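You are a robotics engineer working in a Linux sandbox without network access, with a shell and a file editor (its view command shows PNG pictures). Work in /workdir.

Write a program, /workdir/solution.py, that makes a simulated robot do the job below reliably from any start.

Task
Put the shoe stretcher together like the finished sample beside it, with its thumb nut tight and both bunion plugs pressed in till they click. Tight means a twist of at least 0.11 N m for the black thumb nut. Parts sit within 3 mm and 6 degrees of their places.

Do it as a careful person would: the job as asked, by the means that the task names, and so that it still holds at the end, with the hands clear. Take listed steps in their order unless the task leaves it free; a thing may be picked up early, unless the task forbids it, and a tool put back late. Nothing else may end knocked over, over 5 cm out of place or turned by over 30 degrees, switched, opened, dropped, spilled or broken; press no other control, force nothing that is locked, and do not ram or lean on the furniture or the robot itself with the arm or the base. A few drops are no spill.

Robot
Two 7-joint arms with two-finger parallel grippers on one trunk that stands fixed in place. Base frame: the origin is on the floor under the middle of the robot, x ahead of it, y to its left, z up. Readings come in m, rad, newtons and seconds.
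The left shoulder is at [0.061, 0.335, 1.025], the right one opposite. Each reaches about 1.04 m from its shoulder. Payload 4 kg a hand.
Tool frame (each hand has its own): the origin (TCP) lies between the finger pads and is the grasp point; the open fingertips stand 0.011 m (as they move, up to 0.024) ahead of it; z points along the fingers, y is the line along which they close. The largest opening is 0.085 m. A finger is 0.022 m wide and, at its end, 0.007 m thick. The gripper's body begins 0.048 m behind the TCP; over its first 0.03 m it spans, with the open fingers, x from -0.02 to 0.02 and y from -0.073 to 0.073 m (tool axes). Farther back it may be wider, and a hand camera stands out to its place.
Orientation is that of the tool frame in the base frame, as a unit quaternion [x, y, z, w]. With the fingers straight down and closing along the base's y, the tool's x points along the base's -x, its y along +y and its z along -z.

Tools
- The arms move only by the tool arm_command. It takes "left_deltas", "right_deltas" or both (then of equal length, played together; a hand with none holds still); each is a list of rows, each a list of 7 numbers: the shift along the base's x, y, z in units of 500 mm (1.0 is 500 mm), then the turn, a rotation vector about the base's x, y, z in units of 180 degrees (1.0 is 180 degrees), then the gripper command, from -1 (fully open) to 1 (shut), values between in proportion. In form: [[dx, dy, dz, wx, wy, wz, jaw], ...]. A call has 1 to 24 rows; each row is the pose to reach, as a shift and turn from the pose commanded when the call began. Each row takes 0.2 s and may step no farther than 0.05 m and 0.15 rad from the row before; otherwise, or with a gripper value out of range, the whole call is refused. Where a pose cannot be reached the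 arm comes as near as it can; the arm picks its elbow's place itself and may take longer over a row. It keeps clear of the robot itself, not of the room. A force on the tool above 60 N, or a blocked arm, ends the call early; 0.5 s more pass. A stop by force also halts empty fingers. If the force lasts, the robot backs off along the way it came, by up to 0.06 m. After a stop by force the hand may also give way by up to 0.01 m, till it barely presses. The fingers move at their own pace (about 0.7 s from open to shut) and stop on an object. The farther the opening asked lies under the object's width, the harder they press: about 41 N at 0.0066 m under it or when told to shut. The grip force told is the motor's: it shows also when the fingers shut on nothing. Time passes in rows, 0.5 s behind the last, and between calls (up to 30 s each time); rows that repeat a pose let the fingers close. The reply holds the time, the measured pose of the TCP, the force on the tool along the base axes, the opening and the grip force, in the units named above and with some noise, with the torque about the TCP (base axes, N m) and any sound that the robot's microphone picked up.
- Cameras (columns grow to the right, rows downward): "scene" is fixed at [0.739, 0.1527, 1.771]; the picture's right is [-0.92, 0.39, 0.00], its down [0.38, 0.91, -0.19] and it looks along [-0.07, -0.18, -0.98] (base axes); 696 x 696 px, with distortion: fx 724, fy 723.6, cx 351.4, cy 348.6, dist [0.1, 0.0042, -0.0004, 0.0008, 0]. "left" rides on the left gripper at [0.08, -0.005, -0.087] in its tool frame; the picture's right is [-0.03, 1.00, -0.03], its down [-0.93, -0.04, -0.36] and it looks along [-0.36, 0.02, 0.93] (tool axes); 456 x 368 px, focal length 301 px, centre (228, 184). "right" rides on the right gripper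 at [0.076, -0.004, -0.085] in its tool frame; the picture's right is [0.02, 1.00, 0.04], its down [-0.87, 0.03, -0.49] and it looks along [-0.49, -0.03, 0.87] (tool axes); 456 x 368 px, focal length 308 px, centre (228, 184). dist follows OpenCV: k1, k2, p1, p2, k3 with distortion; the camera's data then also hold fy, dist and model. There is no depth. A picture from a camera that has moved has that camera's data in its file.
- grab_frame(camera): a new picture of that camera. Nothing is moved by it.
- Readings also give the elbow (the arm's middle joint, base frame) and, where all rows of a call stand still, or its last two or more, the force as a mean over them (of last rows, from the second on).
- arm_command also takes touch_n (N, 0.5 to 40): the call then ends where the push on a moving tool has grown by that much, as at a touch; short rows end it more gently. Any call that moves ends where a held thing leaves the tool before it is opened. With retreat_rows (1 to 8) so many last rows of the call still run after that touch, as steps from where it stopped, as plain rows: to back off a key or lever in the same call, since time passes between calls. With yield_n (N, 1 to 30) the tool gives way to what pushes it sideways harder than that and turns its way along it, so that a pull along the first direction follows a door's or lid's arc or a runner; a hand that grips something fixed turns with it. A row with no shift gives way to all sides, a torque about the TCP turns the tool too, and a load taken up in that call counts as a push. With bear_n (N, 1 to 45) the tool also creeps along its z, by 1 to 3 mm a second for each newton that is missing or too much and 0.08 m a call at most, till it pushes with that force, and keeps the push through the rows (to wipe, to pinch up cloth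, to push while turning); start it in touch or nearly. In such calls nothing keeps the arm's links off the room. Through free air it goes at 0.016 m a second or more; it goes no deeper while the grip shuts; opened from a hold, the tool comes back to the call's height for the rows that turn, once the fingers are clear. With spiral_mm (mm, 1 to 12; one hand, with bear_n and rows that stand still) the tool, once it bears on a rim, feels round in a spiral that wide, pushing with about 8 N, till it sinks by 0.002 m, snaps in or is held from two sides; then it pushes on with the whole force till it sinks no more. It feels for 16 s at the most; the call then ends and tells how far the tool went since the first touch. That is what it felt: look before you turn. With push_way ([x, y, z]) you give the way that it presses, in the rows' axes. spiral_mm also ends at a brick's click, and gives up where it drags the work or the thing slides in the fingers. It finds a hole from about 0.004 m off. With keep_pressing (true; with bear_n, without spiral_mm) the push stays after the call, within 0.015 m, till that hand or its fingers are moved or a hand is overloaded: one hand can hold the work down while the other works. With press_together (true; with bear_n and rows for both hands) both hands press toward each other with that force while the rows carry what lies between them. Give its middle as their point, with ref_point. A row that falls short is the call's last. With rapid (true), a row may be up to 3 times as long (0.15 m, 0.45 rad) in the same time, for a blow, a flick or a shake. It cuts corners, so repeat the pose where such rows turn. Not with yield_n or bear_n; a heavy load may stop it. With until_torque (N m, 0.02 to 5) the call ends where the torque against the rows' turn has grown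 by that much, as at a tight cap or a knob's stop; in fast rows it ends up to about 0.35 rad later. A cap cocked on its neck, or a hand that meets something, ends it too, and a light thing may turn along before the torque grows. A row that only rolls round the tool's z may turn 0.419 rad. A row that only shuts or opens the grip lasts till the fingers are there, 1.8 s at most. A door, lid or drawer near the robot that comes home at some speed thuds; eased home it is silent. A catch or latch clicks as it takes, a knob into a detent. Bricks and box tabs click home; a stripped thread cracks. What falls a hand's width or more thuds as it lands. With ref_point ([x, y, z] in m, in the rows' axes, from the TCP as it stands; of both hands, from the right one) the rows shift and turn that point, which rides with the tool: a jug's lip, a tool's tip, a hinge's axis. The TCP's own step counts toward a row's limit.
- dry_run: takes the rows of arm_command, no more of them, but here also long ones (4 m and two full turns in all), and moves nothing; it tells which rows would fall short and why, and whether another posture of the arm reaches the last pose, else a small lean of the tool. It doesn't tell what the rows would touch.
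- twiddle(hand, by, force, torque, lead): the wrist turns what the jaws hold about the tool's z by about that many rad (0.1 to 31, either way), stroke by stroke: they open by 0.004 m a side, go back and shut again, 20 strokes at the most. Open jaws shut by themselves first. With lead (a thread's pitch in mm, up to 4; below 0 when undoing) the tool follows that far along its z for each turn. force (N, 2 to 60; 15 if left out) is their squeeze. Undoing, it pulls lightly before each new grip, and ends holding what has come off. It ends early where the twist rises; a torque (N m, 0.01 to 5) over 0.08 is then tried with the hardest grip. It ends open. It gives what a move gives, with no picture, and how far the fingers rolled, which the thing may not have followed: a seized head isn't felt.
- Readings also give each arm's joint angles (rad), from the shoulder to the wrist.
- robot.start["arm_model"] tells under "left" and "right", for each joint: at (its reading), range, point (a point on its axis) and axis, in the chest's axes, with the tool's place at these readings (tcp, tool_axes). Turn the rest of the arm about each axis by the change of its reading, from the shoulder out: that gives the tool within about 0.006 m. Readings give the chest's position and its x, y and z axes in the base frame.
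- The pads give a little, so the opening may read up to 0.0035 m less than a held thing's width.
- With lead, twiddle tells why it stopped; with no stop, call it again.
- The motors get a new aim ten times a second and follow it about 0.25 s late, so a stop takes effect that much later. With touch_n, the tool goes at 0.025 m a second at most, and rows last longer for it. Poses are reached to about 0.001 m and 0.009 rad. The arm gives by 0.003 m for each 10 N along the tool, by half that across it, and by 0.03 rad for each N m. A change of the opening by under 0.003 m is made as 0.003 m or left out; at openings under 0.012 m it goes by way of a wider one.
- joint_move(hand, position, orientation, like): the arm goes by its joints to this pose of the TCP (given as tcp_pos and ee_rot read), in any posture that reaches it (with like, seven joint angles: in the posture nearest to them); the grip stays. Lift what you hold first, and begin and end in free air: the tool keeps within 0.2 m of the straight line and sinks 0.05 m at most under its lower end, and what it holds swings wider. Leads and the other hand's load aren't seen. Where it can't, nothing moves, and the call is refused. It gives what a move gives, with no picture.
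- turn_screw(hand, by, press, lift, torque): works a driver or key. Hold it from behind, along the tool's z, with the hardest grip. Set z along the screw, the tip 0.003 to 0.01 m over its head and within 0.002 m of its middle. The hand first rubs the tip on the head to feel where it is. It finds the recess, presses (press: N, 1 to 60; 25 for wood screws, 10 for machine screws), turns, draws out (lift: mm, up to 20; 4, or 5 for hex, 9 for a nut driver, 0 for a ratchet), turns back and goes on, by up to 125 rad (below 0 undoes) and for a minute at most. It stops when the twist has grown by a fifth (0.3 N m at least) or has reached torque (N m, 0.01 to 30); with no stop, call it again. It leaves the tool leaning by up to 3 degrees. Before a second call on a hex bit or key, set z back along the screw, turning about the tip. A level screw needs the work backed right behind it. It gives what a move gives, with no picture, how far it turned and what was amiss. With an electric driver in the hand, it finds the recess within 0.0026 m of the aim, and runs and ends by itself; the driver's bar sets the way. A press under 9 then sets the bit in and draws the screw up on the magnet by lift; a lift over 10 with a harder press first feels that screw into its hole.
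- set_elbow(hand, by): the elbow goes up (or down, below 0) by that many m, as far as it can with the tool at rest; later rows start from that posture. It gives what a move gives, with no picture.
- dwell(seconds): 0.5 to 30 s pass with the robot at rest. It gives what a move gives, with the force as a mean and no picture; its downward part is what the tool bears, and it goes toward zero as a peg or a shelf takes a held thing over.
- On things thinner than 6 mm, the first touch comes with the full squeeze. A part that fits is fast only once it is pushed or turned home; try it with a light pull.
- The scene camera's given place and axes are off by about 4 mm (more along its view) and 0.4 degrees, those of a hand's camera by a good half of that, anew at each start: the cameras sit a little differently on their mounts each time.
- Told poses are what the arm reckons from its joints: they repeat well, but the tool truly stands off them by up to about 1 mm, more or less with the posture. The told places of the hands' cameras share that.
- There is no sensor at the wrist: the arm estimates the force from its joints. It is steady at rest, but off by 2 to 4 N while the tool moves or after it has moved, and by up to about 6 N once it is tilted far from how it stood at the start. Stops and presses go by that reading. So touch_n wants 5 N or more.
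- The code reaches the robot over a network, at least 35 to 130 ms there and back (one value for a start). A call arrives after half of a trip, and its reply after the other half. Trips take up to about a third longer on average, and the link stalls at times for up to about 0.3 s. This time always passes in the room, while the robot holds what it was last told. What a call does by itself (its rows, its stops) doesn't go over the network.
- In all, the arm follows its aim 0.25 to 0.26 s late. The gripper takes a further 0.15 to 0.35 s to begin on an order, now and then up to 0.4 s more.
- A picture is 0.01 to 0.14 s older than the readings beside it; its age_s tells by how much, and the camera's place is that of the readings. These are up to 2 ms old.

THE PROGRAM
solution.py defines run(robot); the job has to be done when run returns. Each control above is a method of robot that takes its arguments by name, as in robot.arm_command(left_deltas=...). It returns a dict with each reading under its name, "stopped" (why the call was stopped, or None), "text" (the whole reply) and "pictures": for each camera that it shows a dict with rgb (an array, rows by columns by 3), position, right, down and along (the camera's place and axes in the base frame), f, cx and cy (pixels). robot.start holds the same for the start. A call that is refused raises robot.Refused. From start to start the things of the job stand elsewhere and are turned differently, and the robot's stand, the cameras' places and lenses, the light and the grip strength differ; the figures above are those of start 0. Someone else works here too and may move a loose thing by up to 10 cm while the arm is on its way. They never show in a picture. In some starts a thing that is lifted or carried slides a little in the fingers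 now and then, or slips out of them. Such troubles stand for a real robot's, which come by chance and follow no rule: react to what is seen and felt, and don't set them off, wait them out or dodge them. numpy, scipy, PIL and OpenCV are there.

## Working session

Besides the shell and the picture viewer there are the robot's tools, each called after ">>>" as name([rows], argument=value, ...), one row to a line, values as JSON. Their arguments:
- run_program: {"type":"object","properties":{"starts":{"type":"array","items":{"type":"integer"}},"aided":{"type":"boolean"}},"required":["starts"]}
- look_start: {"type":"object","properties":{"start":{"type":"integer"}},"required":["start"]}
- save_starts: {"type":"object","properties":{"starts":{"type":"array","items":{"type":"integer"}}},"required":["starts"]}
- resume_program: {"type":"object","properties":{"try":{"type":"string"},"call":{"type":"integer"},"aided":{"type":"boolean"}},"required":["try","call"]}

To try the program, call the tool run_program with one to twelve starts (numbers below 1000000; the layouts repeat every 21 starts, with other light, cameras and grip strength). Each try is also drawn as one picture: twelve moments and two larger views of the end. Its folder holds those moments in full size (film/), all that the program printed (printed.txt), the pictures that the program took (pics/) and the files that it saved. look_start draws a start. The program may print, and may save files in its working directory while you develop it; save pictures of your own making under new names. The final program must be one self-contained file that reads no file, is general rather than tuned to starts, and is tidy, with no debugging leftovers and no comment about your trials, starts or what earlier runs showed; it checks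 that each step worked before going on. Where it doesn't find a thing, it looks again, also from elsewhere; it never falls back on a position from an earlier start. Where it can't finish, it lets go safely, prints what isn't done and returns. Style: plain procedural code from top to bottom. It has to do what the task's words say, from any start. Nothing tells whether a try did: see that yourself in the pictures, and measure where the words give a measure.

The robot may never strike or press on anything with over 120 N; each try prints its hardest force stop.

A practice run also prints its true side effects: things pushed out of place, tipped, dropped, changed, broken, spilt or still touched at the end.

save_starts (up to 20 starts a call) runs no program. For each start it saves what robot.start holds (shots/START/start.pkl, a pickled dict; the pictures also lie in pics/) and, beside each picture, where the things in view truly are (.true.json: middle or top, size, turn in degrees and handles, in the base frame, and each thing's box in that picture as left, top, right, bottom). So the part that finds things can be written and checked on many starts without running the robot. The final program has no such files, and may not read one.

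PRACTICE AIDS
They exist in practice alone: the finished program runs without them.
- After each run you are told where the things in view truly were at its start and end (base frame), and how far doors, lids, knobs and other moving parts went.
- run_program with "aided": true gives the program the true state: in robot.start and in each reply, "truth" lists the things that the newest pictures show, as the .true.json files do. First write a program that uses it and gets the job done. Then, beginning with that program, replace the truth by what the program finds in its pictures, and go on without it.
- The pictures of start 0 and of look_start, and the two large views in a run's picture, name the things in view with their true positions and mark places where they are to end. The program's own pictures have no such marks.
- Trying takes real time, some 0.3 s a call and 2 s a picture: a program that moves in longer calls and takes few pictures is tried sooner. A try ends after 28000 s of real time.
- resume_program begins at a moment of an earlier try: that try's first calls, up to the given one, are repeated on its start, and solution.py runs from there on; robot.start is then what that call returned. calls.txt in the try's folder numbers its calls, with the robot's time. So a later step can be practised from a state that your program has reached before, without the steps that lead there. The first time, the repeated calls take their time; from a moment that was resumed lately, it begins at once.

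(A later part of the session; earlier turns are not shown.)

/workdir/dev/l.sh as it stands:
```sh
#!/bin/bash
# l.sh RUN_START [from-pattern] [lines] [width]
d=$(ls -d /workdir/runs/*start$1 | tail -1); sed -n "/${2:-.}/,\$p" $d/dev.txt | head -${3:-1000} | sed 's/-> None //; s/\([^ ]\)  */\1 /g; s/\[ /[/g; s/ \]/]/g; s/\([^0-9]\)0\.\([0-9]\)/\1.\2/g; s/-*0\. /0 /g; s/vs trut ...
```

```bash
cd /workdir; dev/l.sh 900071 "fit_part(heel" 400 150 | grep -v "check_hold\|note_missing() -> .$\|inspect -> \|miss \[" | cut -c1-140 | head -130
```

```text
fit_part(heel) #185 t=293.1
 inspect(spindle) #187 t=298.5
  measure(spindle) -> ([678.9 -178.6 736.3] r[0 0 -75.3], .6622, 1) share .66 moved [.6 .8 -.5] r[0 0 .8] o038
  measure(spindle) -> ([679. -178.6 736.3] r[0 0 -75.3], .6675, 1) share .67 moved [-.2 -4.6 .7] r[0 0 -1.4] o039
  measure(spindle) -> ([678.9 -178.6 736.3] r[0 0 -75.3], .6664, 1) share .67 moved [.6 2.4 .1] r[0 0 -0.] o040
 inspect(heel) #196 t=307.8
  measure(heel) -> ([719.6 192.5 735.] r[0 0 165.6], .9264, 1) share .93 moved [0 0 -0.] r[0 0 0.] o041
  measure(heel) -> ([719.6 192.5 735.] r[0 0 165.6], .9263, 1) share .93 moved [0 0 -0.] r[0 0 0.] o042
 slide_spindle(heel) #207 t=329.8
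  plan_slide(heel) -> (right, G<[-73. 0 35.] r[0 180 0.] c.2 o25>, .)
  take(right, spindle, G<[-73. 0 35.] r[0 180 0.] c.2 o25>) #207 t=329.8
   lower 8N -> False left [0 0 -.5] dF [-1.2 -.8 1.4] #225
  take share .53 moved [.6 -.7 -.5] r[0 0 -.2] o043
fit_part -> False
fit_part(heel) #230 t=372.9
 inspect(spindle) #233 t=377.6
  measure(spindle) -> ([665.3 -263. 736.4] r[-.2 .1 -93.9], .697, 1) share .70 moved [-1.4 1.9 .9] r[0 0 .3] o044
  measure(spindle) -> ([665.4 -263. 736.4] r[0 0 -93.8], .6972, 1) share .70 moved [-.5 -.8 .8] r[0 0 0.] o045
  measure(spindle) -> ([665.4 -263. 736.4] r[0 0 -93.8], .6988, 1) share .70 moved [.2 -2.5 -0.] r[0 0 -0.] o046
 inspect(heel) #243 t=388.9
  measure(heel) -> ([719.9 192.6 734.6] r[0 0 165.6], .9294, 1) share .93 moved [0 0 -0.] r[0 0 0.] o047
  measure(heel) -> ([719.9 192.6 734.6] r[0 0 165.6], .9314, 1) share .93 moved [0 0 -0.] r[0 0 0.] o048
 take(left, heel, G<[0 .9 56.6] r[-118. -118. -17.8] c1.7 o68>) #254 t=408.5
  lower 8N -> False left [-.1 0 -.5] dF [.1 -1.6 1.6] #266
 take share .93 moved [.8 .3 -.5] r[0 0 .1] o049
 put_on(left, G<[0 .9 56.6] r[-118. -118. -17.8] c1.7 o68>, [-128.9 0 0.] r[0 0 0.]) #270 t=433.9
  sight_spindle(heel) share .64 moved [2.7 .4 -1.7] r[0 0 -0.] o052
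  lower 10N -> False left [.3 .1 .4] dF [-.5 -.1 -.4] #285
  sight_spindle(heel) share .67 moved [.1 .1 0.] r[0 0 -.2] o054
  lower 7N -> False left [.7 .2 2.] dF [1.2 -2.5 4.3] #292
 put_on -> RAISED
fit_part -> RAISED
heel: the heel block has slid in the fingers
clear_hands() #294 t=462.7
 plan_stopover(heel, [0 0 0.] r[0 0 0.], [720.2 195.4 731.5] r[.8 5.9 166.6]) -> (left, G<[.4 8. 59.6] r[-121.2 -119.2 -14.3] c.0 o0>, [722.
 lay_down(left, [722.1 192.3 735.6] r[0 0 -94.3]) #294 t=462.7
  lower 6N -> False left [.3 -.7 1.9] dF [.4 1.8 2.2] #297
fit_part(heel) #302 t=482.3
 inspect(spindle) #303 t=482.3
  measure(spindle) -> ([664.9 -262.8 736.2] r[0 0 -92.9], .7106, 1) share .71 moved [-.5 1.5 1.5] r[0 0 1.1] o056
  measure(spindle) -> ([664.9 -262.8 736.2] r[0 0 -92.9], .7091, 1) share .71 moved [-.3 -.5 .6] r[0 0 0.] o057
  measure(spindle) -> ([664.9 -262.8 736.2] r[0 0 -92.9], .7092, 1) share .71 moved [0 0 2.5] r[0 0 0.] o058
 inspect(heel) #312 t=491.5
  measure(heel) -> ([721.8 192.2 734.6] r[0 0 -90.2], .9162, 1) share .92 moved [0 0 0.] r[0 0 0.] o059
  measure(heel) -> ([721.8 192.2 734.6] r[0 0 -90.2], .9157, 1) share .92 moved [0 0 0.] r[0 0 -0.] o060
 take(left, heel, G<[0 .9 56.6] r[-118. -118. -17.8] c1.3 o68>) #324 t=512.7
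  lower 8N -> False left [-.3 -.4 -.7] dF [-.9 -1. .7] #339
 take share .93 moved [.9 -1.3 -.6] r[0 0 -0.] o061
 put_on(left, G<[0 .9 56.6] r[-118. -118. -17.8] c1.3 o68>, [-128.9 0 0.] r[0 0 0.]) #343 t=542.5
  sight_spindle(heel) share .64 moved [-2.3 -4.7 -1.7] r[0 0 -0.] o064
  lower 10N -> False left [.1 -.9 -.5] dF [-1.5 -.4 2.6] #357
  sight_spindle(heel) share .66 moved [-.4 0 0.] r[0 0 -.1] o066
  lower 7N -> False left [.3 -.2 2.3] dF [-2.1 .3 3.8] #364
  sight_spindle(heel) share .61 moved [.2 .1 0.] r[0 0 -.1] o068
 off_seat(heel) #368 t=573.3
  sight_spindle(heel) share .55 moved [2.7 3.3 2.] r[0 0 .1] o069
 off_seat -> [.3 0 -.4] r[0 -.2 -.8] share .76 moved [.3 0 -.4] r[0 -.2 -.8] o070
The heel is in its place.
fit_part -> True
fit_part(bridge plate) #382 t=603.6
 inspect(bridge plate) #385 t=612.8
  measure(bridge plate) -> ([603.6 127.5 735.3] r[0 0 18.7], .8673, 1) share .87 moved [-.9 0 -.3] r[-.1 -.6 .1] o071
  measure(bridge plate) -> ([603.6 127.5 735.3] r[0 0 18.7], .8651, 1) share .87 moved [.2 0 -.1] r[0 -.6 -6.3] o072
 take(right, bridge plate, G<[.7 0 24.4] r[178. 0 26.9] c.6 o64>) #396 t=625.8
  lower 8N -> False left [.5 .7 -.2] dF [0 -.1 1.1] #415
 take share .88 moved [-1.2 -.7 -.2] r[0 0 -.1] o073
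 put_on(right, G<[.7 0 24.4] r[178. 0 26.9] c.6 o64>, [0 0 44.6] r[0 0 180.]) #419 t=662.5
  sight_spindle(bridge plate) share .71 moved [2.9 -2.8 -1.8] r[0 0 -.2] o076
  lower 10N -> False left [.6 -.2 -.8] dF [-.3 -.2 .9] #432
  sight_spindle(bridge plate) share .70 moved [-.1 -.1 -0.] r[0 0 0.] o078
  lower 7N -> True left [.2 0 4.9] dF [.1 -1. 2.8] #439
  sight_spindle(bridge plate) share .73 moved [0 .3 0.] r[0 0 0.] o080
 off_seat(bridge plate) #443 t=692.7
  sight_spindle(bridge plate) share .67 moved [-.3 -.1 1.4] r[0 0 0.] o081
 off_seat -> [-.2 -.2 1.5] r[-.2 -.4 -.5] share .64 moved [-.2 -.2 1.5] r[-.2 -.4 -.5] o082
The bridge plate is in its place.
fit_part -> True
fit_part(thumb nut) #454 t=710.1
 inspect(thumb nut) #457 t=723.6
  measure(thumb nut) -> ([541.9 -8.4 735.6] r[0 0 -93.9], .6017, 1) share .67 moved [-.1 .2 .3] r[-2.8 .4 .3] o083
  measure(thumb nut) -> ([542. -8.4 735.5] r[0 0 -153.1], .5953, 1) share .68 moved [5.6 -3. 5.7] r[-1.6 -2.1 .1] o084
  measure(thumb nut) -> ([541.2 -8.3 736.1] r[-4. .8 -152.8], .6849, 1) share .68 moved [-1.5 .7 .6] r[-1.2 -2.7 .3] o085
  measure(thumb nut) -> ([541.3 -8.4 735.9] r[-3.7 1.6 -152.9], .6849, 1) share .68 moved [0 .1 2.4] r[-.5 .4 -.1] o086
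 take(right, thumb nut, G<[0 0 26.2] r[0 180 0.] c.4 o44>) #467 t=734.7
  lower 8N -> False left [-.3 0 .1] dF [-.3 0 2.1] #482
 take share .74 moved [1.2 -.7 -.4] r[0 0 .1] o087
 put_on(right, G<[0 0 26.2] r[0 180 0.] c.4 o44>, [0 0 53.5] r[0 0 -60.]) #486 t=766.1
  sight_spindle(thumb nut) share .76 moved [-2.2 -3.7 -.7] r[0 0 -.2] o090
  lower 10N -> False left [-.2 .7 -1.1] dF [-.7 -1.1 .9] #499
  sight_spindle(thumb nut) share .75 moved [0 0 -0.] r[0 0 0.] o092
  lower 7N -> True left [.2 .2 10.7] dF [-.4 0 1.9] #506
  sight_spindle(thumb nut) share .62 moved [.4 -.1 0.] r[0 0 -.1] o094
 off_seat(thumb nut) #510 t=794.6
  sight_spindle(thumb nut) share .54 moved [-3.1 3.6 2.1] r[0 0 .2] o095
 off_seat -> [-.1 -.4 6.5] r[-2.9 -.4 -1.4] share .70 moved [-.1 -.4 -6.] r[-2.9 -.4 -1.4] o096
The thumb nut is in its place.
fit_part -> True
tighten_nut() #521 t=815.8
 forget_moved() -sample
 note_missing() -> . +sample [848. 103.]
 off_seat(thumb nut) #524 t=829.1
  sight_spindle(thumb nut) share .50 moved [2.6 2.4 -.1] r[0 0 .1] o097
 off_seat -> [0 -.2 6.6] r[-.2 -2.2 -.5] share .65 moved [0 -.2 2.4] r[-.2 -2.2 -.5] o098
 sight_spindle(thumb nut) share .71 moved [0 .7 -2.9] r[0 0 .4] o099
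 lower 8N -> False left [-.5 -.5 -.2] dF [.1 1.3 1.7] #548
 sight_spindle(thumb nut) share .71 moved [2.8 1.3 1.6] r[0 0 -.6] o100
 lower 8N -> False left [-.3 .5 -.2] dF [.8 .1 1.1] #564
   #565 twiddle right [663.1 -263.4 819.6] r[9.3 -179.3 -1.3] F[.3 -1.3 1.1] M[.24 .18 -.06] q[.375 .967 .599 1.176 -.546 1.161 -2.803] ['fi
   #566 twiddle right [661.7 -262.2 817.9] r[9. -179.7 -0.] F[1.3 -2.5 1.4] M[.44 .3 -.02] q[.417 .979 .667 1.194 -.593 1.161 -2.782] ['fing
   #567 twiddle right [661.7 -261.2 816.5] r[-179.7 5.9 -1.4] F[.2 -1.2 .8] M[.26 .21 .01] q[.105 .902 -.01 1.203 .009 1.019 -.183] ['finger
   stroke -.01 [-1.7 .8 -.9]
The thumb nut stands a twist of .30 N m.
 try_twist(right) -> True
 off_seat(thumb nut) #576 t=1116.0
  sight_spindle(thumb nut) share .51 moved [.6 2.1 1.3] r[0 0 0.] o101
 off_seat -> [.1 .1 -.1] r[-.2 -2.2 -0.] share .78 moved [.1 .1 -4.2] r[-.2 -2.2 -0.] o102
 sight_spindle(bridge plate) share .55 moved [2.5 -2.6 -.3] r[0 0 -0.] o103
tighten_nut -> True
fit_part(first plug) #599 t=1163.8
 inspect(first plug) #601 t=1172.6
  measure(first plug) -> ([612. -70.2 744.] r[-85. 56.7 86.6], .9054, 1) share .91 moved [-.4 6.8 1.9] r[9. -.8 .3] o104
  measure(first plug) -> ([611.9 -70.3 744.] r[-83.7 59. 86.6], .9113, 1) share .91 moved [-2.5 .1 -0.] r[1.4 .2 1.5] o105
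 plan_stopover(first plug, [611.9 -70.3 744.] r[-84.3 57.3 85.2], [611.9 -70.3 744.] r[-84.3 57.3 85.2]) -> (right, G<[-18.4 -3.6 8.2] r[-10
 take(right, first plug, G<[-18.4 -3.6 8.2] r[-101.5 42. -100.4] c3.0 o38>) #611 t=1183.9
  lower 8N -> False left [-.3 0 -.2] dF [.1 .5 .8] #627
 take share .95 moved [-.1 .7 -.3] r[.4 0 -0.] o106
 lay_down(right, [630.9 -50.7 743.6] r[117.3 17.9 -118.6]) #630 t=1212.7
  lower 6N -> True left [0 .5 3.2] dF [.3 1. 2.2] #633
fit_part -> False
fit_part(first plug) #636 t=1224.4
```

View /workdir/runs/054_start900071/film.png

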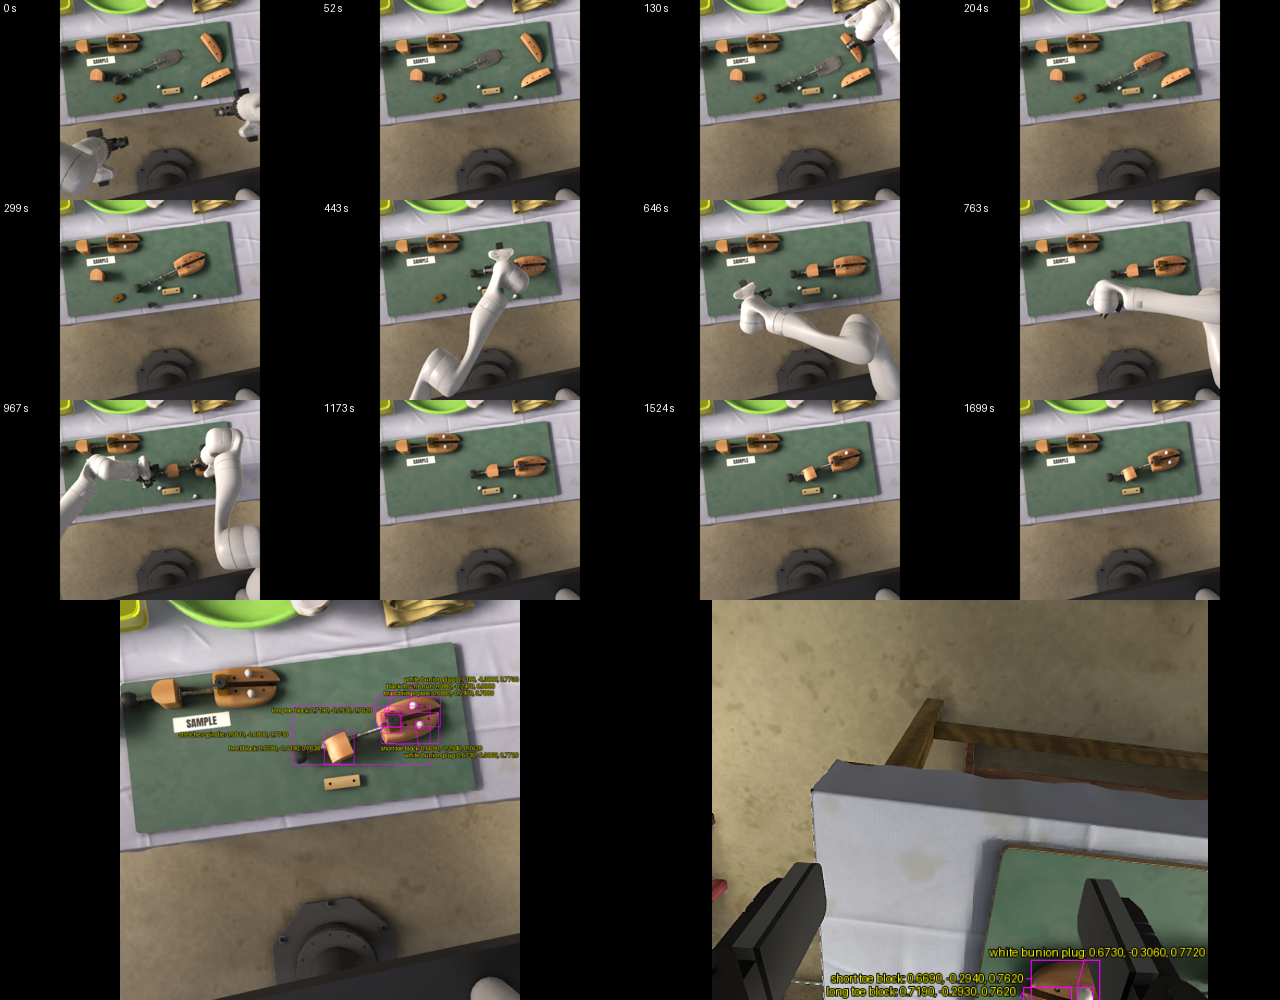

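```bash
cd /workdir && wc -l src/*.py && cat src/70_work.py
```

```text
   84 src/10_base.py
  187 src/20_shapes.py
  158 src/30_fit.py
  177 src/35_find.py
  155 src/40_arm.py
  458 src/50_plan.py
  361 src/60_look.py
  442 src/70_work.py
 2022 total
# ---------------------------------------------------------------- handling parts

# Where a part is tried, one place after the other, in mm from where its seat is seen.
FEELING = [(0, 0), (0, 0), (0.7, 0), (-0.7, 0), (0, 0.7), (0, -0.7), (1.1, 1.1), (-1.1, -1.1), (1.1, -1.1), (-1.1, 1.1)]


def take(hand, name, grasp):
    """Shuts the hand on a thing where it lies."""
    free_way_for(hand)
    open_wide(hand)
    views = views_round(hand, shift(z=0.035) @ grasp['pose'] @ grasp['T'], 0.03)
    T, share, *_ = fit(covered(views, besides(name)), SHAPE[name], grasp['pose'], [2 * MM] * 3 + [0, 0, 0.03])
    last_share = fit(covered(views[-1:], besides(name)), SHAPE[name], T, [MM, MM, 0, 0, 0, 0], (1.5, 1))[1]
    if min(share, last_share + 0.1) < LEAST_SHARE[name] - 0.08 or apart(T, grasp['pose']) > 5 * MM:
        raise Trouble(f'the {name} has been moved')
    goal = T @ grasp['T']
    STATE['failed grasps'].append(grasp['pose'] @ grasp['T'])
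    grip(hand, grasp['opening'])
    settle(hand, shift(z=(tool(hand) - goal)[2, 3]) @ goal)
    if lower(hand, goal, 8):
        if apart(tool(hand), goal) > 3 * MM:
            raise Trouble(f'something is in the way at the {name}')
        move(hand, shift(z=MM) @ tool(hand))
    hold = inv(tool(hand)) @ T
    if grasp['square'] and name != SPINDLE:
        grip(hand, grasp['width'] + 2 * MM)
    width = grip(hand, max(grasp['width'] - 0.014, 0))
    if abs(width + 1.5 * MM - grasp['width']) > (4 if grasp['square'] else 9) * MM:
        raise Trouble(f'the fingers missed the {name} and shut to {width / MM:.1f} mm')
    STATE.update({'failed grasps': [], 'clicked': False})
    HELD[hand] = name, shift(y=(inv(grasp['T']) - hold)[1, 3]) @ hold
    STATE['last seen'][name] = PLACE.pop(name)
    STATE['taken at'], STATE['first hold'] = tool(hand), HELD[hand][1]


def as_held(hand):
    """The grasp that the hand has of its load, as the only way to carry it."""
    return {hand: [dict(T=inv(HELD[hand][1]), width=float(reading(hand, 'gripper_width')), cost=0)]}


def check_hold(hand, view):
    """Sees how the part really lies in the fingers. One that has slid far in them has to be taken anew."""
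    name, hold = HELD[hand]
    view, first = dict(view, cover=view['fingers']), view['tool'] @ STATE['first hold']
    start, pads = view['tool'] @ hold if name in BLOCKS else first, view['tool'] @ shift(z=0.015)
    leeway = [MM, MM, MM, 0.02, 0.03, 0.02] if name in BLOCKS else [MM, MM, 0.5 * MM, 0.01, 0.02, 0.01]
    T, share, *_ = fit([view], SHAPE[name], start, leeway, frame=pads)
    if name in BLOCKS and share < 0.8:
        for x, z, pitch in itertools.product((-4 * MM, 4 * MM), (-2 * MM, 4 * MM, 10 * MM), (-0.3, -0.15, 0, 0.15, 0.3)):
            slid = pose_change(pads, np.array([x, 0, z, 0, pitch, 0, 0])) @ start
            other, better, *_ = fit([view], SHAPE[name], slid, np.multiply(leeway, [3, 1, 3, 3, 4, 1]),
                                    (10, 7, 5, 3, 2, 1.5, 1, 1), pads)
            if better - 0.1 > share:
                T, share = other, better - 0.1
    firm = share > (0.55 if name in TOES else 0.35) and apart(T @ inv(first) @ pads, pads) < (6 if name in BLOCKS else 2.5) * MM
    if firm or name in BLOCKS:
        HELD[hand] = name, inv(view['tool']) @ T
    if not firm:
        raise Trouble(f'the {name} has slid in the fingers')


def let_go(hand):
    """Opens the fingers a little and draws them up."""
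    if hand in HELD:
        name, hold = HELD.pop(hand)
        PLACE[name] = tool(hand) @ hold
    grip(hand, min(reading(hand, 'gripper_width') + 6.5 * MM, FULL_OPENING))
    move(hand, shift(z=0.025) @ tool(hand), 0.005)


def lay_down(hand, pose):
    """Carries the held part to a free spot and sets it down there."""
    goal = pose @ inv(HELD[hand][1])
    travel(hand, goal)
    if lower(hand, shift(z=-3 * MM) @ goal, 6):
        if apart(tool(hand), goal) > 0.012:
            if HELD[hand][0] in BLOCKS:
                check_hold(hand, look(hand))
            raise Trouble(f'something is in the way under the {HELD[hand][0]}')
        move(hand, shift(z=0.5 * MM) @ tool(hand))
    let_go(hand)


def aim(hand, grasp, target, views=()):
    """Sees the held part and the spindle in the same pictures, and gives the tool's pose that brings the part to the target."""
    name, views = HELD[hand][0], views or [look(hand)]
    check_hold(hand, views[-1])
    sight_spindle(views, name)
    turned = norm(rotvec(grasp['T'] @ HELD[hand][1])) > 0.08
    if turned and not best_carry(as_held(hand), [shift(z=(LET_GO[name] + 1) * MM) @ PLACE[SPINDLE] @ target], make_relief()):
        raise Trouble(f'the {name} has turned in the fingers')
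    return PLACE[SPINDLE] @ target @ inv(HELD[hand][1])


def put_on(hand, grasp, target):
    """Lowers the held part toward that pose on the spindle till it is engaged, and lets it go."""
    name = HELD[hand][0]
    over = shift(z=(MEETS[name] + 4) * MM)
    past_the_stud = shift(y=2.5 * MM * TOES[name][0] if name in TOES else 0) @ over @ target
    check_hold(hand, look(hand))
    goal = aim(hand, grasp, past_the_stud, views_round(hand, PLACE[SPINDLE] @ past_the_stud @ grasp['T'], 0.025))
    travel(hand, goal)
    if lower(hand, goal, 10):
        raise Trouble(f'something is in the way of the {name}')
    for attempt, (x, y) in enumerate(FEELING):
        goal = aim(hand, grasp, shift(x * MM, y * MM) @ target)
        settle(hand, shift(z=-2 * MM) @ over @ goal)
        force = 12 if name in PLUGS or attempt > 0 and name not in BLOCKS else 7
        lower(hand, shift(z=-(12 if name in PLUGS else 3) * MM) @ goal, force)
        goal = aim(hand, grasp, target)
        miss = ((tool(hand) - goal) @ HELD[hand][1])[:3, 3] / MM
        slack = 2.5 if name not in PLUGS else (1.5 if miss[2] < 6.5 else 1) + attempt / 10
        if miss[2] < ENGAGED[name] + min(attempt, 5) / 4 and norm(miss[:2]) < slack:
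            let_go(hand)
            return
        move(hand, shift(z=max(MEETS[name] + 4 - miss[2], 3) * MM) @ tool(hand), 0.005)
    raise Trouble(f'the {name} does not go on')


def put_away(name, room):
    """Takes a loose part away from those points; tells whether there was a way to."""
    inspect(name)
    carry = plan_clearing(name, room)
    if carry:
        hand, grasp, pose = carry
        take(hand, name, grasp)
        move(hand, shift(z=0.02) @ tool(hand), 0.005)
        lay_down(hand, pose)
    return bool(carry)


def slide_spindle(name):
    """Moves the spindle toward where that part can be worked on, or first a loose part that is in its way."""
    plan = plan_slide(name)
    if not plan:
        room = room_for_slide(name)
        if any(gap(taken_up_by(part), room) < 0.02 and put_away(part, room) for part in loose_parts()):
            return
        plan = plan_slide(name, final=False)
    if not plan:
        raise Trouble(f'there is no room to fit the {name}')
    hand, grasp, poses = plan
    riders = {part: inv(PLACE[SPINDLE]) @ PLACE[part] for part in SEAT if over_seat(part)}
    take(hand, SPINDLE, grasp)
    if poses[1:]:
        height, hold = tool(hand)[2, 3], HELD[hand][1]
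        play(hand, [shift(z=height - T[2, 3]) @ T for T in poses[1:] @ inv(hold)], touch_n=14)
        let_go(hand)
    else:
        move(hand, shift(z=0.02) @ tool(hand), 0.005)
        lay_down(hand, poses[0])
    PLACE.update({part: PLACE[SPINDLE] @ T for part, T in riders.items()})
    STATE['measured'].discard(SPINDLE)


def make_room(name):
    """Moves the nearest thing that can be moved away from a part that the fingers cannot get at."""
    room = taken_up_by(name)
    gaps = {other: gap(taken_up_by(other), room) for other in loose_parts() + [SPINDLE] if other != name}
    for other in sorted(gaps, key=gaps.get):
        if other == SPINDLE and gaps[other] < 0.1:
            slide_spindle(name)
            return
        if gaps[other] < 0.045 and put_away(other, room):
            return
    raise Trouble(f'the {name} cannot be taken where it lies')


def bring(name):
    """Takes a loose part one step on: onto the spindle if it can be done, else to where it can."""
    inspect(name)
    if name in PLUGS and over_seat(name):
        return
    carry, direct = plan_carry(name) if workable(name) else (None, False)
    if not carry:
        STATE['failed grasps'].clear()
        if workable(name):
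            make_room(name)
        else:
            slide_spindle(name)
        return
    hand, grasp, pose = carry
    target = shift(z=-LET_GO[name] * MM) @ inv(PLACE[SPINDLE]) @ pose
    take(hand, name, grasp)
    move(hand, shift(z=0.02) @ tool(hand), 0.005)
    if direct:
        put_on(hand, grasp, target)
    else:
        lay_down(hand, pose)


def stand_over(name, hands, grasps, relief):
    """The best of those hands and grasps for work on that part; if none reaches it, the spindle is moved."""
    plan = best_carry(dict.fromkeys(hands, grasps), [shift(z=8 * MM) @ PLACE[SPINDLE]], relief)
    if not plan:
        slide_spindle(name)
        raise Trouble(f'the {name} was out of reach')
    return plan[:2]


def give(hand, force):
    """How far the arm's joints let the tool shift and turn under that force on the fingertips."""
    T = tool(hand)
    joints = np.array([shoulder(hand), reading(hand, 'elbow'), put(T, [0, 0, -WRIST_TO_TCP])])
    turns = np.cross(put(T, [0, 0, 0.02]) - joints, force) / np.array([[1000], [1000], [400]])
    return np.cross(turns, T[:3, 3] - joints).sum(0), turns.sum(0)


def press(hand, force, depth):
    """Pushes straight down, step by step, till something snaps or that force or depth is reached; then eases off."""
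    start, rest, pushed, STATE['clicked'] = tool(hand), reading(hand, 'ft_force'), np.zeros(6), False
    for _ in range(30):
        now = tool(hand)
        step, twist = give(hand, -4 * UP)
        goal = at(turn(*twist) @ start, np.r_[start[:2, 3], now[2, 3]] + step)
        pushed += np.r_[(goal - now)[:3, 3], rotvec(goal @ inv(now))]
        if play(hand, line_to(hand, goal, 1.5 * MM) + [goal] * 2)['stopped']:
            return
        if STATE['clicked'] or (reading(hand, 'ft_force') - rest)[2] > force or (start - tool(hand))[2, 3] > depth:
            break
    now = tool(hand)
    eased = at(turn(*-pushed[3:]) @ now, (2 * now - start)[:3, 3] - pushed[:3])
    play(hand, line_to(hand, eased, 5 * MM) + [eased] * 2)


def press_home(name, error):
    """Presses a part that stands proud down with the shut fingertips."""
    top = (0, 0, 13.7) if name in PLUGS else (0, 0, 49.6) if name == HEEL else (0, 8 * TOES[name][0], 31)
    grasps = upright_grasps(np.add(SEAT[name], top), 0, 0.06 if name in PLUGS else 0.4)
    hand, grasp = stand_over(name, SIDE, grasps, make_relief([name]))
    free_way_for(hand)
    open_wide(hand)
    sight_spindle(views_round(hand, shift(z=error[2, 3] + 0.03) @ PLACE[SPINDLE] @ grasp['T'], 0.03), name)
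    goal = shift(z=error[2, 3] + 2 * MM) @ PLACE[SPINDLE] @ grasp['T']
    grip(hand, 0)
    settle(hand, goal)
    press(hand, 48 if name in PLUGS else 25, error[2, 3] + 6 * MM)
    move(hand, shift(z=0.02) @ goal, 0.006)


def pinch_in_place(name, grasps, turned=0.0):
    """Shuts a hand on a part where it sits on the spindle, turns it back if it is turned by that angle, and lets go."""
    plan = best_carry(dict.fromkeys(SIDE, grasps), [PLACE[SPINDLE]], make_relief([name]))
    if plan:
        hand, grasp, _ = plan
        free_way_for(hand)
        open_wide(hand)
        sight_spindle(views_round(hand, shift(z=0.03) @ PLACE[SPINDLE] @ grasp['T'], 0.03), name)
        goal = PLACE[SPINDLE] @ turn(z=turned) @ grasp['T']
        grip(hand, grasp['width'] + 9 * MM)
        settle(hand, shift(z=0.016) @ goal)
        lower(hand, goal, 6)
        grip(hand, grasp['width'] - 4 * MM)
        if turned:
            move(hand, PLACE[SPINDLE] @ turn(z=-turned) @ inv(PLACE[SPINDLE]) @ tool(hand))
        let_go(hand)


def straighten(name, error):
    """Pinches a plug that leans in its hole upright."""
    yaw = np.arctan2(error[1, 2], error[0, 2]) + PI / 2
    point = np.add(SEAT[name], (0, 0, max(error[2, 3] / MM + 1, 5)))
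    pinch_in_place(name, [pinch(point, yaw + half + aside, 0, 15.5, 3 * abs(aside))
                          for half in (0, PI) for aside in (0, 0.3, -0.3, 0.6, -0.6)])


def refresh(*names):
    """Makes sure of the places of the spindle and of those parts."""
    find(SPINDLE, *names)
    need(SPINDLE, *names)
    if SPINDLE not in STATE['measured'] or HEEL in names:
        inspect(SPINDLE)


def fit_part(name):
    """Does what is next to get a part onto its seat; tells whether it sits there."""
    if not over_seat(name):
        refresh(name)
        bring(name)
    if not over_seat(name):
        return False
    error, room = off_seat(name), (1.5 if name in PLUGS else LET_GO[NUT] + 1.5 if name == NUT else 2.3) * MM
    if name in PLUGS and over_seat(name) and (error[2, 3] > room or not STATE['clicked']):
        if tilt(error) > 0.055 and error[2, 3] > room:
            straighten(name, error)
            error = off_seat(name)
        if over_seat(name) and tilt(error) < 0.09:
            press_home(name, error)
            error, room = off_seat(name), room + MM * STATE['clicked']
    elif name in BLOCKS and over_seat(name) and room < error[2, 3] < 0.016:
        press_home(name, error)
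        error = off_seat(name)
    if sits(name, error, room):
        print(f'The {name} {"has clicked home" if name in PLUGS and STATE["clicked"] else "is in its place"}.')
        set_built(STATE['built'] + [name])
        return True
    if over_seat(name) and name not in PLUGS:
        bring(name)
    return False


def sits(name, error, room):
    angle = 0 if name == NUT else tilt(error) if name in PLUGS else norm(rotvec(error))
    return norm(error[:2, 3]) < 2.5 * MM and error[2, 3] < room and angle < 0.1


def try_twist(hand):
    """Grips the nut and turns it on in small steps; tells whether it stood up to twice the twist that is asked."""
    play(hand, [tool(hand) @ turn(z=0.02 * k) for k in (1, 2, 3)])
    rest = reading(hand, 'ft_torque')[2]
    grip(hand, 0)
    for _ in range(18):
        play(hand, [tool(hand) @ turn(z=0.01 * k) for k in (1, 2)])
        twist = reading(hand, 'ft_torque')[2] - rest
        if twist > 2 * TIGHT:
            print(f'The {NUT} stands a twist of {twist:.2f} N m.')
            return True
    return False


def close_in_on_nut():
    """Sets one hand round the nut, and the other round the knob to keep the spindle from turning along. Gives both."""
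    hand, helper = nut_and_knob_hands()
    if not workable(NUT):
        slide_spindle(NUT)
        raise Trouble(f'the {NUT} was out of reach')
    cage, grasp = plan_cage()[1], stand_over(NUT, [hand], upright_grasps(SEAT[NUT] + 2 * UP, 24.7), None)[1]
    proud = max(nut_off_seat()[2, 3], 0)
    free_way_for(helper)
    open_wide(helper)
    sight_spindle(views_round(helper, shift(z=0.05) @ PLACE[SPINDLE] @ cage['T'], 0.03), NUT)
    grip(helper, cage['width'] + 0.012)
    move(helper, shift(z=0.05) @ PLACE[SPINDLE] @ cage['T'])
    if lower(helper, PLACE[SPINDLE] @ cage['T'], 8):
        raise Trouble('something is in the way at the knob')
    grip(helper, cage['width'] + 1.5 * MM)
    open_wide(hand)
    sight_spindle(views_round(hand, shift(z=proud + 0.03) @ PLACE[SPINDLE] @ grasp['T'], 0.025), NUT)
    goal = shift(z=proud) @ PLACE[SPINDLE] @ grasp['T']
    grip(hand, grasp['width'] + 0.011)
    settle(hand, shift(z=0.015) @ goal)
    if lower(hand, goal, 8):
        raise Trouble('something is in the way at the nut')
    return hand, helper


def run_nut_down():
    """Turns the nut till it stops; tells whether it is tight and down on the bridge plate."""
    hand, helper = close_in_on_nut()
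    for _ in range(4):
        if 'stopped' in call('twiddle', hand=hand, by=31, lead=1.0, torque=0.3)['text']:
            break
    tight = try_twist(hand)
    let_go(hand)
    let_go(helper)
    return sits(NUT, nut_off_seat(), 2.3 * MM) and tight


def square_bridge(turned):
    """Eases the nut, and turns the bridge plate back by that angle."""
    hand, helper = close_in_on_nut()
    call('twiddle', hand=hand, by=-2, lead=-1.0, force=40, torque=0.6)
    let_go(hand)
    let_go(helper)
    set_built([part for part in STATE['built'] if part != BRIDGE])
    ends = [pinch(SEAT[BRIDGE] + 3 * UP, yaw, pitch, 44, 0) for yaw in (0, PI) for pitch in (0, 0.3, -0.3)]
    pinch_in_place(BRIDGE, ends, turned)
    set_built(STATE['built'] + [BRIDGE])


def tighten_nut():
    """Tightens the nut, and sets the bridge plate straight again if it has turned along; tells whether both are right."""
    if NUT not in STATE['built'] and not fit_part(NUT):
        return False
    set_built([*TOES, HEEL, BRIDGE, NUT])
    refresh()
    for allowed in (0.065, 0.08, 0.095):
        if not run_nut_down():
            return False
        turned = bridge_angle()
        if abs(turned) < allowed:
            return True
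        print(f'The {BRIDGE} stands {np.degrees(abs(turned)):.0f} degrees askew.')
        square_bridge(turned)
    return False


# ---------------------------------------------------------------- the job

def set_aside(hand):
    """Lays the held part on a free spot, if it can on its usual face."""
    name, hold = HELD[hand]
    origin = STATE['taken at'] @ hold
    carry = plan_stopover(name, usual_face(name), origin, as_held(hand)) or plan_stopover(name, origin, origin, as_held(hand))
    lay_down(hand, carry[2] if carry else origin)


def clear_hands():
    """Sets down what the hands still hold, and takes them out of the work."""
    for hand in sorted(SIDE, key=lambda hand: -tool(hand)[2, 3]):
        for attempt in range(3):
            try:
                if hand in HELD and HELD[hand][0] != SPINDLE:
                    if attempt == 0:
                        set_aside(hand)
                    else:
                        lower(hand, shift(z=PLACE[BOARD][2, 3] - tool(hand)[2, 3]) @ tool(hand), 6)
                if hand in HELD or reading(hand, 'finger_force') > 5:
                    let_go(hand)
                park(hand)
                break
            except Trouble as trouble:
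                print(f'clearing the {hand} hand: {trouble}')


def do_step(step):
    """Works at one step of the job till it is done; tells whether it is."""
    for _ in range(12):
        try:
            if step == 'survey':
                size_up()
                return True
            if tighten_nut() if step == 'tightening' else fit_part(step):
                return True
        except Trouble as trouble:
            print(f'{step}: {trouble}')
            STATE['measured'].discard(SPINDLE)
            clear_hands()
    return False


def run(robot):
    STATE.update({'robot': robot, 'readings': dict(robot.start), 'opening': dict.fromkeys(SIDE, FULL_OPENING), 'mount': {},
                  'told mount': {}, 'built': [], 'measured': set(), 'tumbled': set(), 'last seen': {}, 'not at': {},
                  'failed grasps': [], 'bare ends': set(), 'clicked': False})
    HELD.clear()
    steps = ['survey', *TOES, HEEL, BRIDGE, NUT, 'tightening']
    while steps and do_step(steps[0]):
        steps.pop(0)
    steps += [plug for plug in PLUGS if steps or not do_step(plug)]
    clear_hands()
    print('Not done: ' + ', '.join(steps) if steps else 'The shoe stretcher is put together.')
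```

```bash
cd /workdir && cat dev/l.sh dev/s.sh; ls runs | tail -20; dev/l.sh 900071 "fit_part(first plug) #636" 120 220
```

```text
#!/bin/bash
# l.sh RUN_START [from-pattern] [lines] [width]
d=$(ls -d /workdir/runs/*start$1 | tail -1); sed -n "/${2:-.}/,\$p" $d/dev.txt | head -${3:-1000} | sed 's/-> None //; s/\([^ ]\)  */\1 /g; s/\[ /[/g; s/ \]/]/g; s/\([^0-9]\)0\.\([0-9]\)/\1.\2/g; s/-*0\. /0 /g; s/vs truth/T/; s/ toe block//; s/ block//; s/ real=[0-9]*//' | cut -c1-${4:-200}
#!/bin/bash
# short story of a run
for d in "$@"; do echo "== $d"; python3 - "$d" <<'P'
import sys,re,glob
d=sorted(glob.glob(f'/workdir/runs/*start{sys.argv[1]}' if sys.argv[1].isdigit() else f'/workdir/runs/{sys.argv[1]}'))[-1]
out='';touched=False
def c(s): return re.sub(r'(?<![\d.])-?0\.(?=[\s\]])','0',re.sub(r'\s+',' ',s)).replace('[ ','[').replace(' ]',']').replace('0.','.').replace(' toe block','').replace(' block','').replace(' plate','')
for l in open(d+'/dev.txt'):
    s=l.strip()
    if re.match(r'(fit_part|tighten_nut|check_work)\(',s): out+='\n'+c(re.sub(r' t=.*','',s)).replace('fit_part','')
    elif s.startswith('take(') : out+=' take:'+s[5]
    elif re.match(r'(lay_down|put_away|make_room|slide_spindle|press_home|straighten|put_on)\(',s): out+=' '+s.split('(')[0]
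    elif s.startswith('lower'): touched=s.startswith(('lower 7','lower 12'))
    elif s.startswith('miss') and touched: out+=' m'+re.sub(r'\s+',' ',s[5:]).replace('[ ','['); touched=False
    elif s.startswith('off_seat ->'): out+=' OFF'+re.sub(r'\s+',' ',s[11:].split('moved')[0]).replace('[ ','[').replace('share ','s')
    elif s.startswith(('press(','try_twist(')): out+=' '+s.split('(')[0]+'='+s.split()[-1]
    elif s.startswith('#') and re.search('thud|crack|hardest|stopped in',s): out+=' !'+s.split()[0]+str(re.findall(r'heard: \w+|hardest.*? N|stopped in[^;]*',s))
    elif not l.startswith(' ') and not re.match(r'\w+(\(| ->)',s): out+=' <<'+s[:90]+'>>'
print(out)
P
done
047_start750012
049_start750002
049_start750006
054_start900001
054_start900009
054_start900013
054_start900022
054_start900024
054_start900027
054_start900028
054_start900035
054_start900051
054_start900052
054_start900071
054_start900077
mc10160
mc455
mc484
mc532
mcx
fit_part(first plug) #636 t=1224.4
 note_missing() -> .
 inspect(first plug) #639 t=1229.6
  measure(first plug) -> ([631.7 -50.9 743.6] r[119.9 12.3 -121.3], .8243, 1) share .82 moved [.2 .3 -.6] r[-4.5 -.7 .5] o107
  measure(first plug) -> ([631.7 -50.8 743.7] r[119.9 13.2 -121.4], .825, 1) share .83 moved [0 2.4 .5] r[-.3 0 -.5] o108
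 inspect -> .
 take(right, first plug, G<[-18.2 0 15.] r[0 114.1 0.] c.5 o34>) #650 t=1242.9
  lower 8N -> False left [-.4 .4 -.1] dF [-.5 -1.5 1.8] #666
 take share .81 moved [.7 -.1 1.2] r[.2 0 -0.] o109
 put_on(right, G<[-18.2 0 15.] r[0 114.1 0.] c.5 o34>, [59.9 23. 31.5] r[0 0 165.]) #670 t=1274.2
  check_hold(right) share .82 moved [-.1 -.1 -.4] r[0 .1 -0.] o110
  check_hold(right) share .84 moved [-.1 -.1 -.5] r[0 0 -0.] o111
  sight_spindle(first plug) share .62 moved [-3.7 -1.8 .2] r[0 0 -.5] o112
   miss [.7 .2 12.2]
  lower 10N -> False left [-.3 .2 .1] dF [-.6 .5 1.7] #687
  check_hold(right) share .87 moved [-.1 0 -.5] r[0 .1 0.] o113
  sight_spindle(first plug) share .61 moved [1.1 -.2 0.] r[0 0 -.1] o114
   miss [-1.3 0 12.4]
  lower 12N -> True left [-.3 .4 15.6] dF [-.2 0 .5] #694
  check_hold(right) share .83 moved [.1 0 .2] r[0 0 0.] o115
  sight_spindle(first plug) share .67 moved [.9 -.7 -0.] r[0 0 -.2] o116
   miss [-1.5 .3 4.4]
  check_hold(right) share .83 moved [.1 0 .2] r[0 .1 0.] o117
  sight_spindle(first plug) -> RAISED share .13 moved [-.8 .5 -0.] r[0 0 0.] o118
 put_on -> RAISED
fit_part -> RAISED
first plug: the spindle has been moved
clear_hands() #699 t=1306.9
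 plan_stopover(first plug, [0 0 0.] r[0 90 0.], [630.4 -50.7 744.] r[120.1 13. -121.3]) -> (right, G<[-18.2 0 15.1] r[-.2 114.1 -.2] c.0 o0>, [631. -52.3 743.6] r[-125.1 4.6 125.1])
 lay_down(right, [631. -52.3 743.6] r[-125.1 4.6 125.1]) #699 t=1306.9
  lower 6N -> True left [0 -.2 3.5] dF [-1.3 0 1.7] #703
fit_part(first plug) #709 t=1331.3
 note_missing() -> . +spindle [690 -247.]
 inspect(spindle) #710 t=1331.3
  measure(spindle) -> ([690.9 -245.7 738.] r[0 0 -83.4], .4826, 1) share .48 moved [-.7 1.4 2.5] r[0 0 -0.] o119
  measure(spindle) -> ([691. -245.7 738.] r[0 0 -83.4], .4848, 1) share .48 moved [.3 -2.4 2.5] r[0 0 -.2] o120
  measure(spindle) -> ([690.9 -245.7 738.] r[0 0 -83.4], .4856, 1) share .49 moved [0 .7 0.] r[0 0 .8] o121
 inspect -> .
 inspect(first plug) #720 t=1344.0
  measure(first plug) -> ([631.4 -52.3 744.4] r[-125. 2.6 126.4], .9076, 1) share .91 moved [-.3 .3 -.1] r[7.8 -.6 -.4] o122
  measure(first plug) -> ([631.4 -52.3 744.4] r[-125.3 2.7 127.1], .9123, 1) share .91 moved [0 .7 .1] r[12.4 -.2 .4] o123
 inspect -> .
 take(right, first plug, G<[18.2 0 15.] r[0 -114.1 -0.] c.5 o34>) #729 t=1359.0
  lower 8N -> False left [.2 .1 -0.] dF [.1 1.1 .6] #744
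 take share .93 moved [-.6 0 -.3] r[-.4 0 -0.] o124
 put_on(right, G<[18.2 0 15.] r[0 -114.1 -0.] c.5 o34>, [59.9 23. 31.5] r[0 0 -30.]) #748 t=1384.9
  check_hold(right) share .71 moved [-.2 .1 .3] r[0 .1 -0.] o125
  check_hold(right) share .93 moved [-.3 0 .3] r[0 .1 -0.] o126
  sight_spindle(first plug) share .47 moved [-.9 -2. -.3] r[0 0 .2] o127
   miss [.6 2.8 13.1]
  lower 10N -> False left [.3 .3 -.4] dF [-.3 .1 2.2] #766
  check_hold(right) share .91 moved [-.2 0 .3] r[0 .1 -0.] o128
  sight_spindle(first plug) share .84 moved [-.2 .1 -0.] r[0 0 .1] o129
   miss [.1 .1 12.]
  lower 12N -> True left [-.4 .3 17.8] dF [-2.2 .3 1.6] #773
  check_hold(right) share .93 moved [-.3 0 .3] r[0 .1 -0.] o130
  sight_spindle(first plug) share .78 moved [-.3 -.3 -0.] r[0 0 -.1] o131
   miss [-.1 0 6.]
 off_seat(first plug) #777 t=1420.4
  sight_spindle(first plug) share .47 moved [1.8 2.8 .9] r[0 0 -.1] o132
 off_seat -> [.5 -.3 5.4] r[-1. 2.8 -.1] share .70 moved [.5 -.3 -2.6] r[-1. 2.8 -.1] o133
 press_home(first plug, [.5 -.3 5.4] r[-1. 2.8 -.1]) #789 t=1441.9
  sight_spindle(first plug) share .64 moved [.5 -1.5 -2.3] r[0 0 .4] o134
   #816 arm_command right [714.9 -301.4 806.6] r[-179.6 -10.6 .5] F[4.7 -2.1 25.6] M[.16 .28 .01] q[-.213 1.169 -.771 .878 .724 1.314 -.258] ['heard: snap']
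 off_seat(first plug) #818 t=1486.7
  sight_spindle(first plug) share .46 moved [-2.5 3.5 1.4] r[0 0 .1] o135
 off_seat -> [-.6 -.2 -.9] r[.3 2. -0.] share .87 moved [-.6 -.2 -3.6] r[.3 2. -0.] o136
The first plug has clicked home.
fit_part -> True
fit_part(second plug) #831 t=1509.4
 note_missing() -> .
 inspect(second plug) #835 t=1524.2
  measure(second plug) -> ([531. -217.1 739.1] r[-65.7 74.9 63.2], .3095, 1) share .31 moved [4.5 .9 1.6] r[-6.4 2.7 .3] o137
  measure(second plug) -> ([538.1 -210.1 744.] r[49.7 79.7 -49.4], .8056, 1) share .81 moved [-.4 .1 -.2] r[0 .1 .2] o138
  measure(second plug) -> ([538.1 -210.1 744.] r[49.6 79.7 -48.8], .8079, 1) share .81 moved [0 .7 .1] r[12.4 -.1 .4] o139
 inspect -> .
 take(right, second plug, G<[-18.2 0 12.8] r[0 114.1 0.] c.4 o34>) #845 t=1534.6
  lower 8N -> False left [0 0 .7] dF [-.5 1.4 .6] #860
 take share .77 moved [-.2 -.4 .1] r[.2 0 0.] o140
 put_on(right, G<[-18.2 0 12.8] r[0 114.1 0.] c.4 o34>, [59.9 -23. 31.5] r[0 0 165.]) #864 t=1562.6
  check_hold(right) share .84 moved [-.1 0 -.3] r[0 0 -0.] o141
  check_hold(right) share .76 moved [-.1 .1 -.4] r[0 -.1 0.] o142
  sight_spindle(second plug) share .48 moved [.7 -.9 -.4] r[0 0 -1.4] o143
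   miss [.2 -.2 12.4]
  lower 10N -> False left [0 -.1 -.2] dF [.5 -.3 2.] #880
  check_hold(right) share .76 moved [0 .1 -.4] r[0 -.1 0.] o144
  sight_spindle(second plug) share .60 moved [.1 0 0.] r[0 0 -.1] o145
   miss [0 0 11.9]
  lower 12N -> True left [.4 -.2 16.9] dF [.9 2.1 2.8] #887
  check_hold(right) share .61 moved [-.1 .1 -.4] r[0 .1 0.] o146
  sight_spindle(second plug) share .43 moved [-.4 .3 -0.] r[0 0 -0.] o147
   miss [.7 .2 4.9]
 off_seat(second plug) #891 t=1598.4
  sight_spindle(second plug) share .45 moved [.6 -.4 -.5] r[0 0 .1] o148
 off_seat -> [.4 .1 5.2] r[-.3 -1.1 -.3] share .92 moved [.4 .1 2.6] r[-.3 -1.1 -.3] o149
 press_home(second plug, [.4 .1 5.2] r[-.3 -1.1 -.3]) #903 t=1621.0
  sight_spindle(second plug) share .57 moved [-1.4 -4.6 -3.1] r[0 0 .7] o150
   #931 arm_command right [670.2 -308.1 806.3] r[-170.4 -57. .7] F[-1.5 -2.3 26.2] M[.21 .32 -.04] q[-.304 1.094 -.813 1.124 .752 1.216 .178] ['heard: snap']
 off_seat(second plug) #933 t=1664.1
  sight_spindle(second plug) share .46 moved [1.7 -1. 1.3] r[0 0 -.8] o151
 off_seat -> [.4 .1 -.7] r[-.5 2.4 -.6] share .90 moved [.4 .1 -6.] r[-.5 2.4 -.6] o152
The second plug has clicked home.
fit_part -> True
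clear_hands() #944 t=1684.7
The shoe stretcher is put together.
END calls 947 clock 1699.2 real 2645
```

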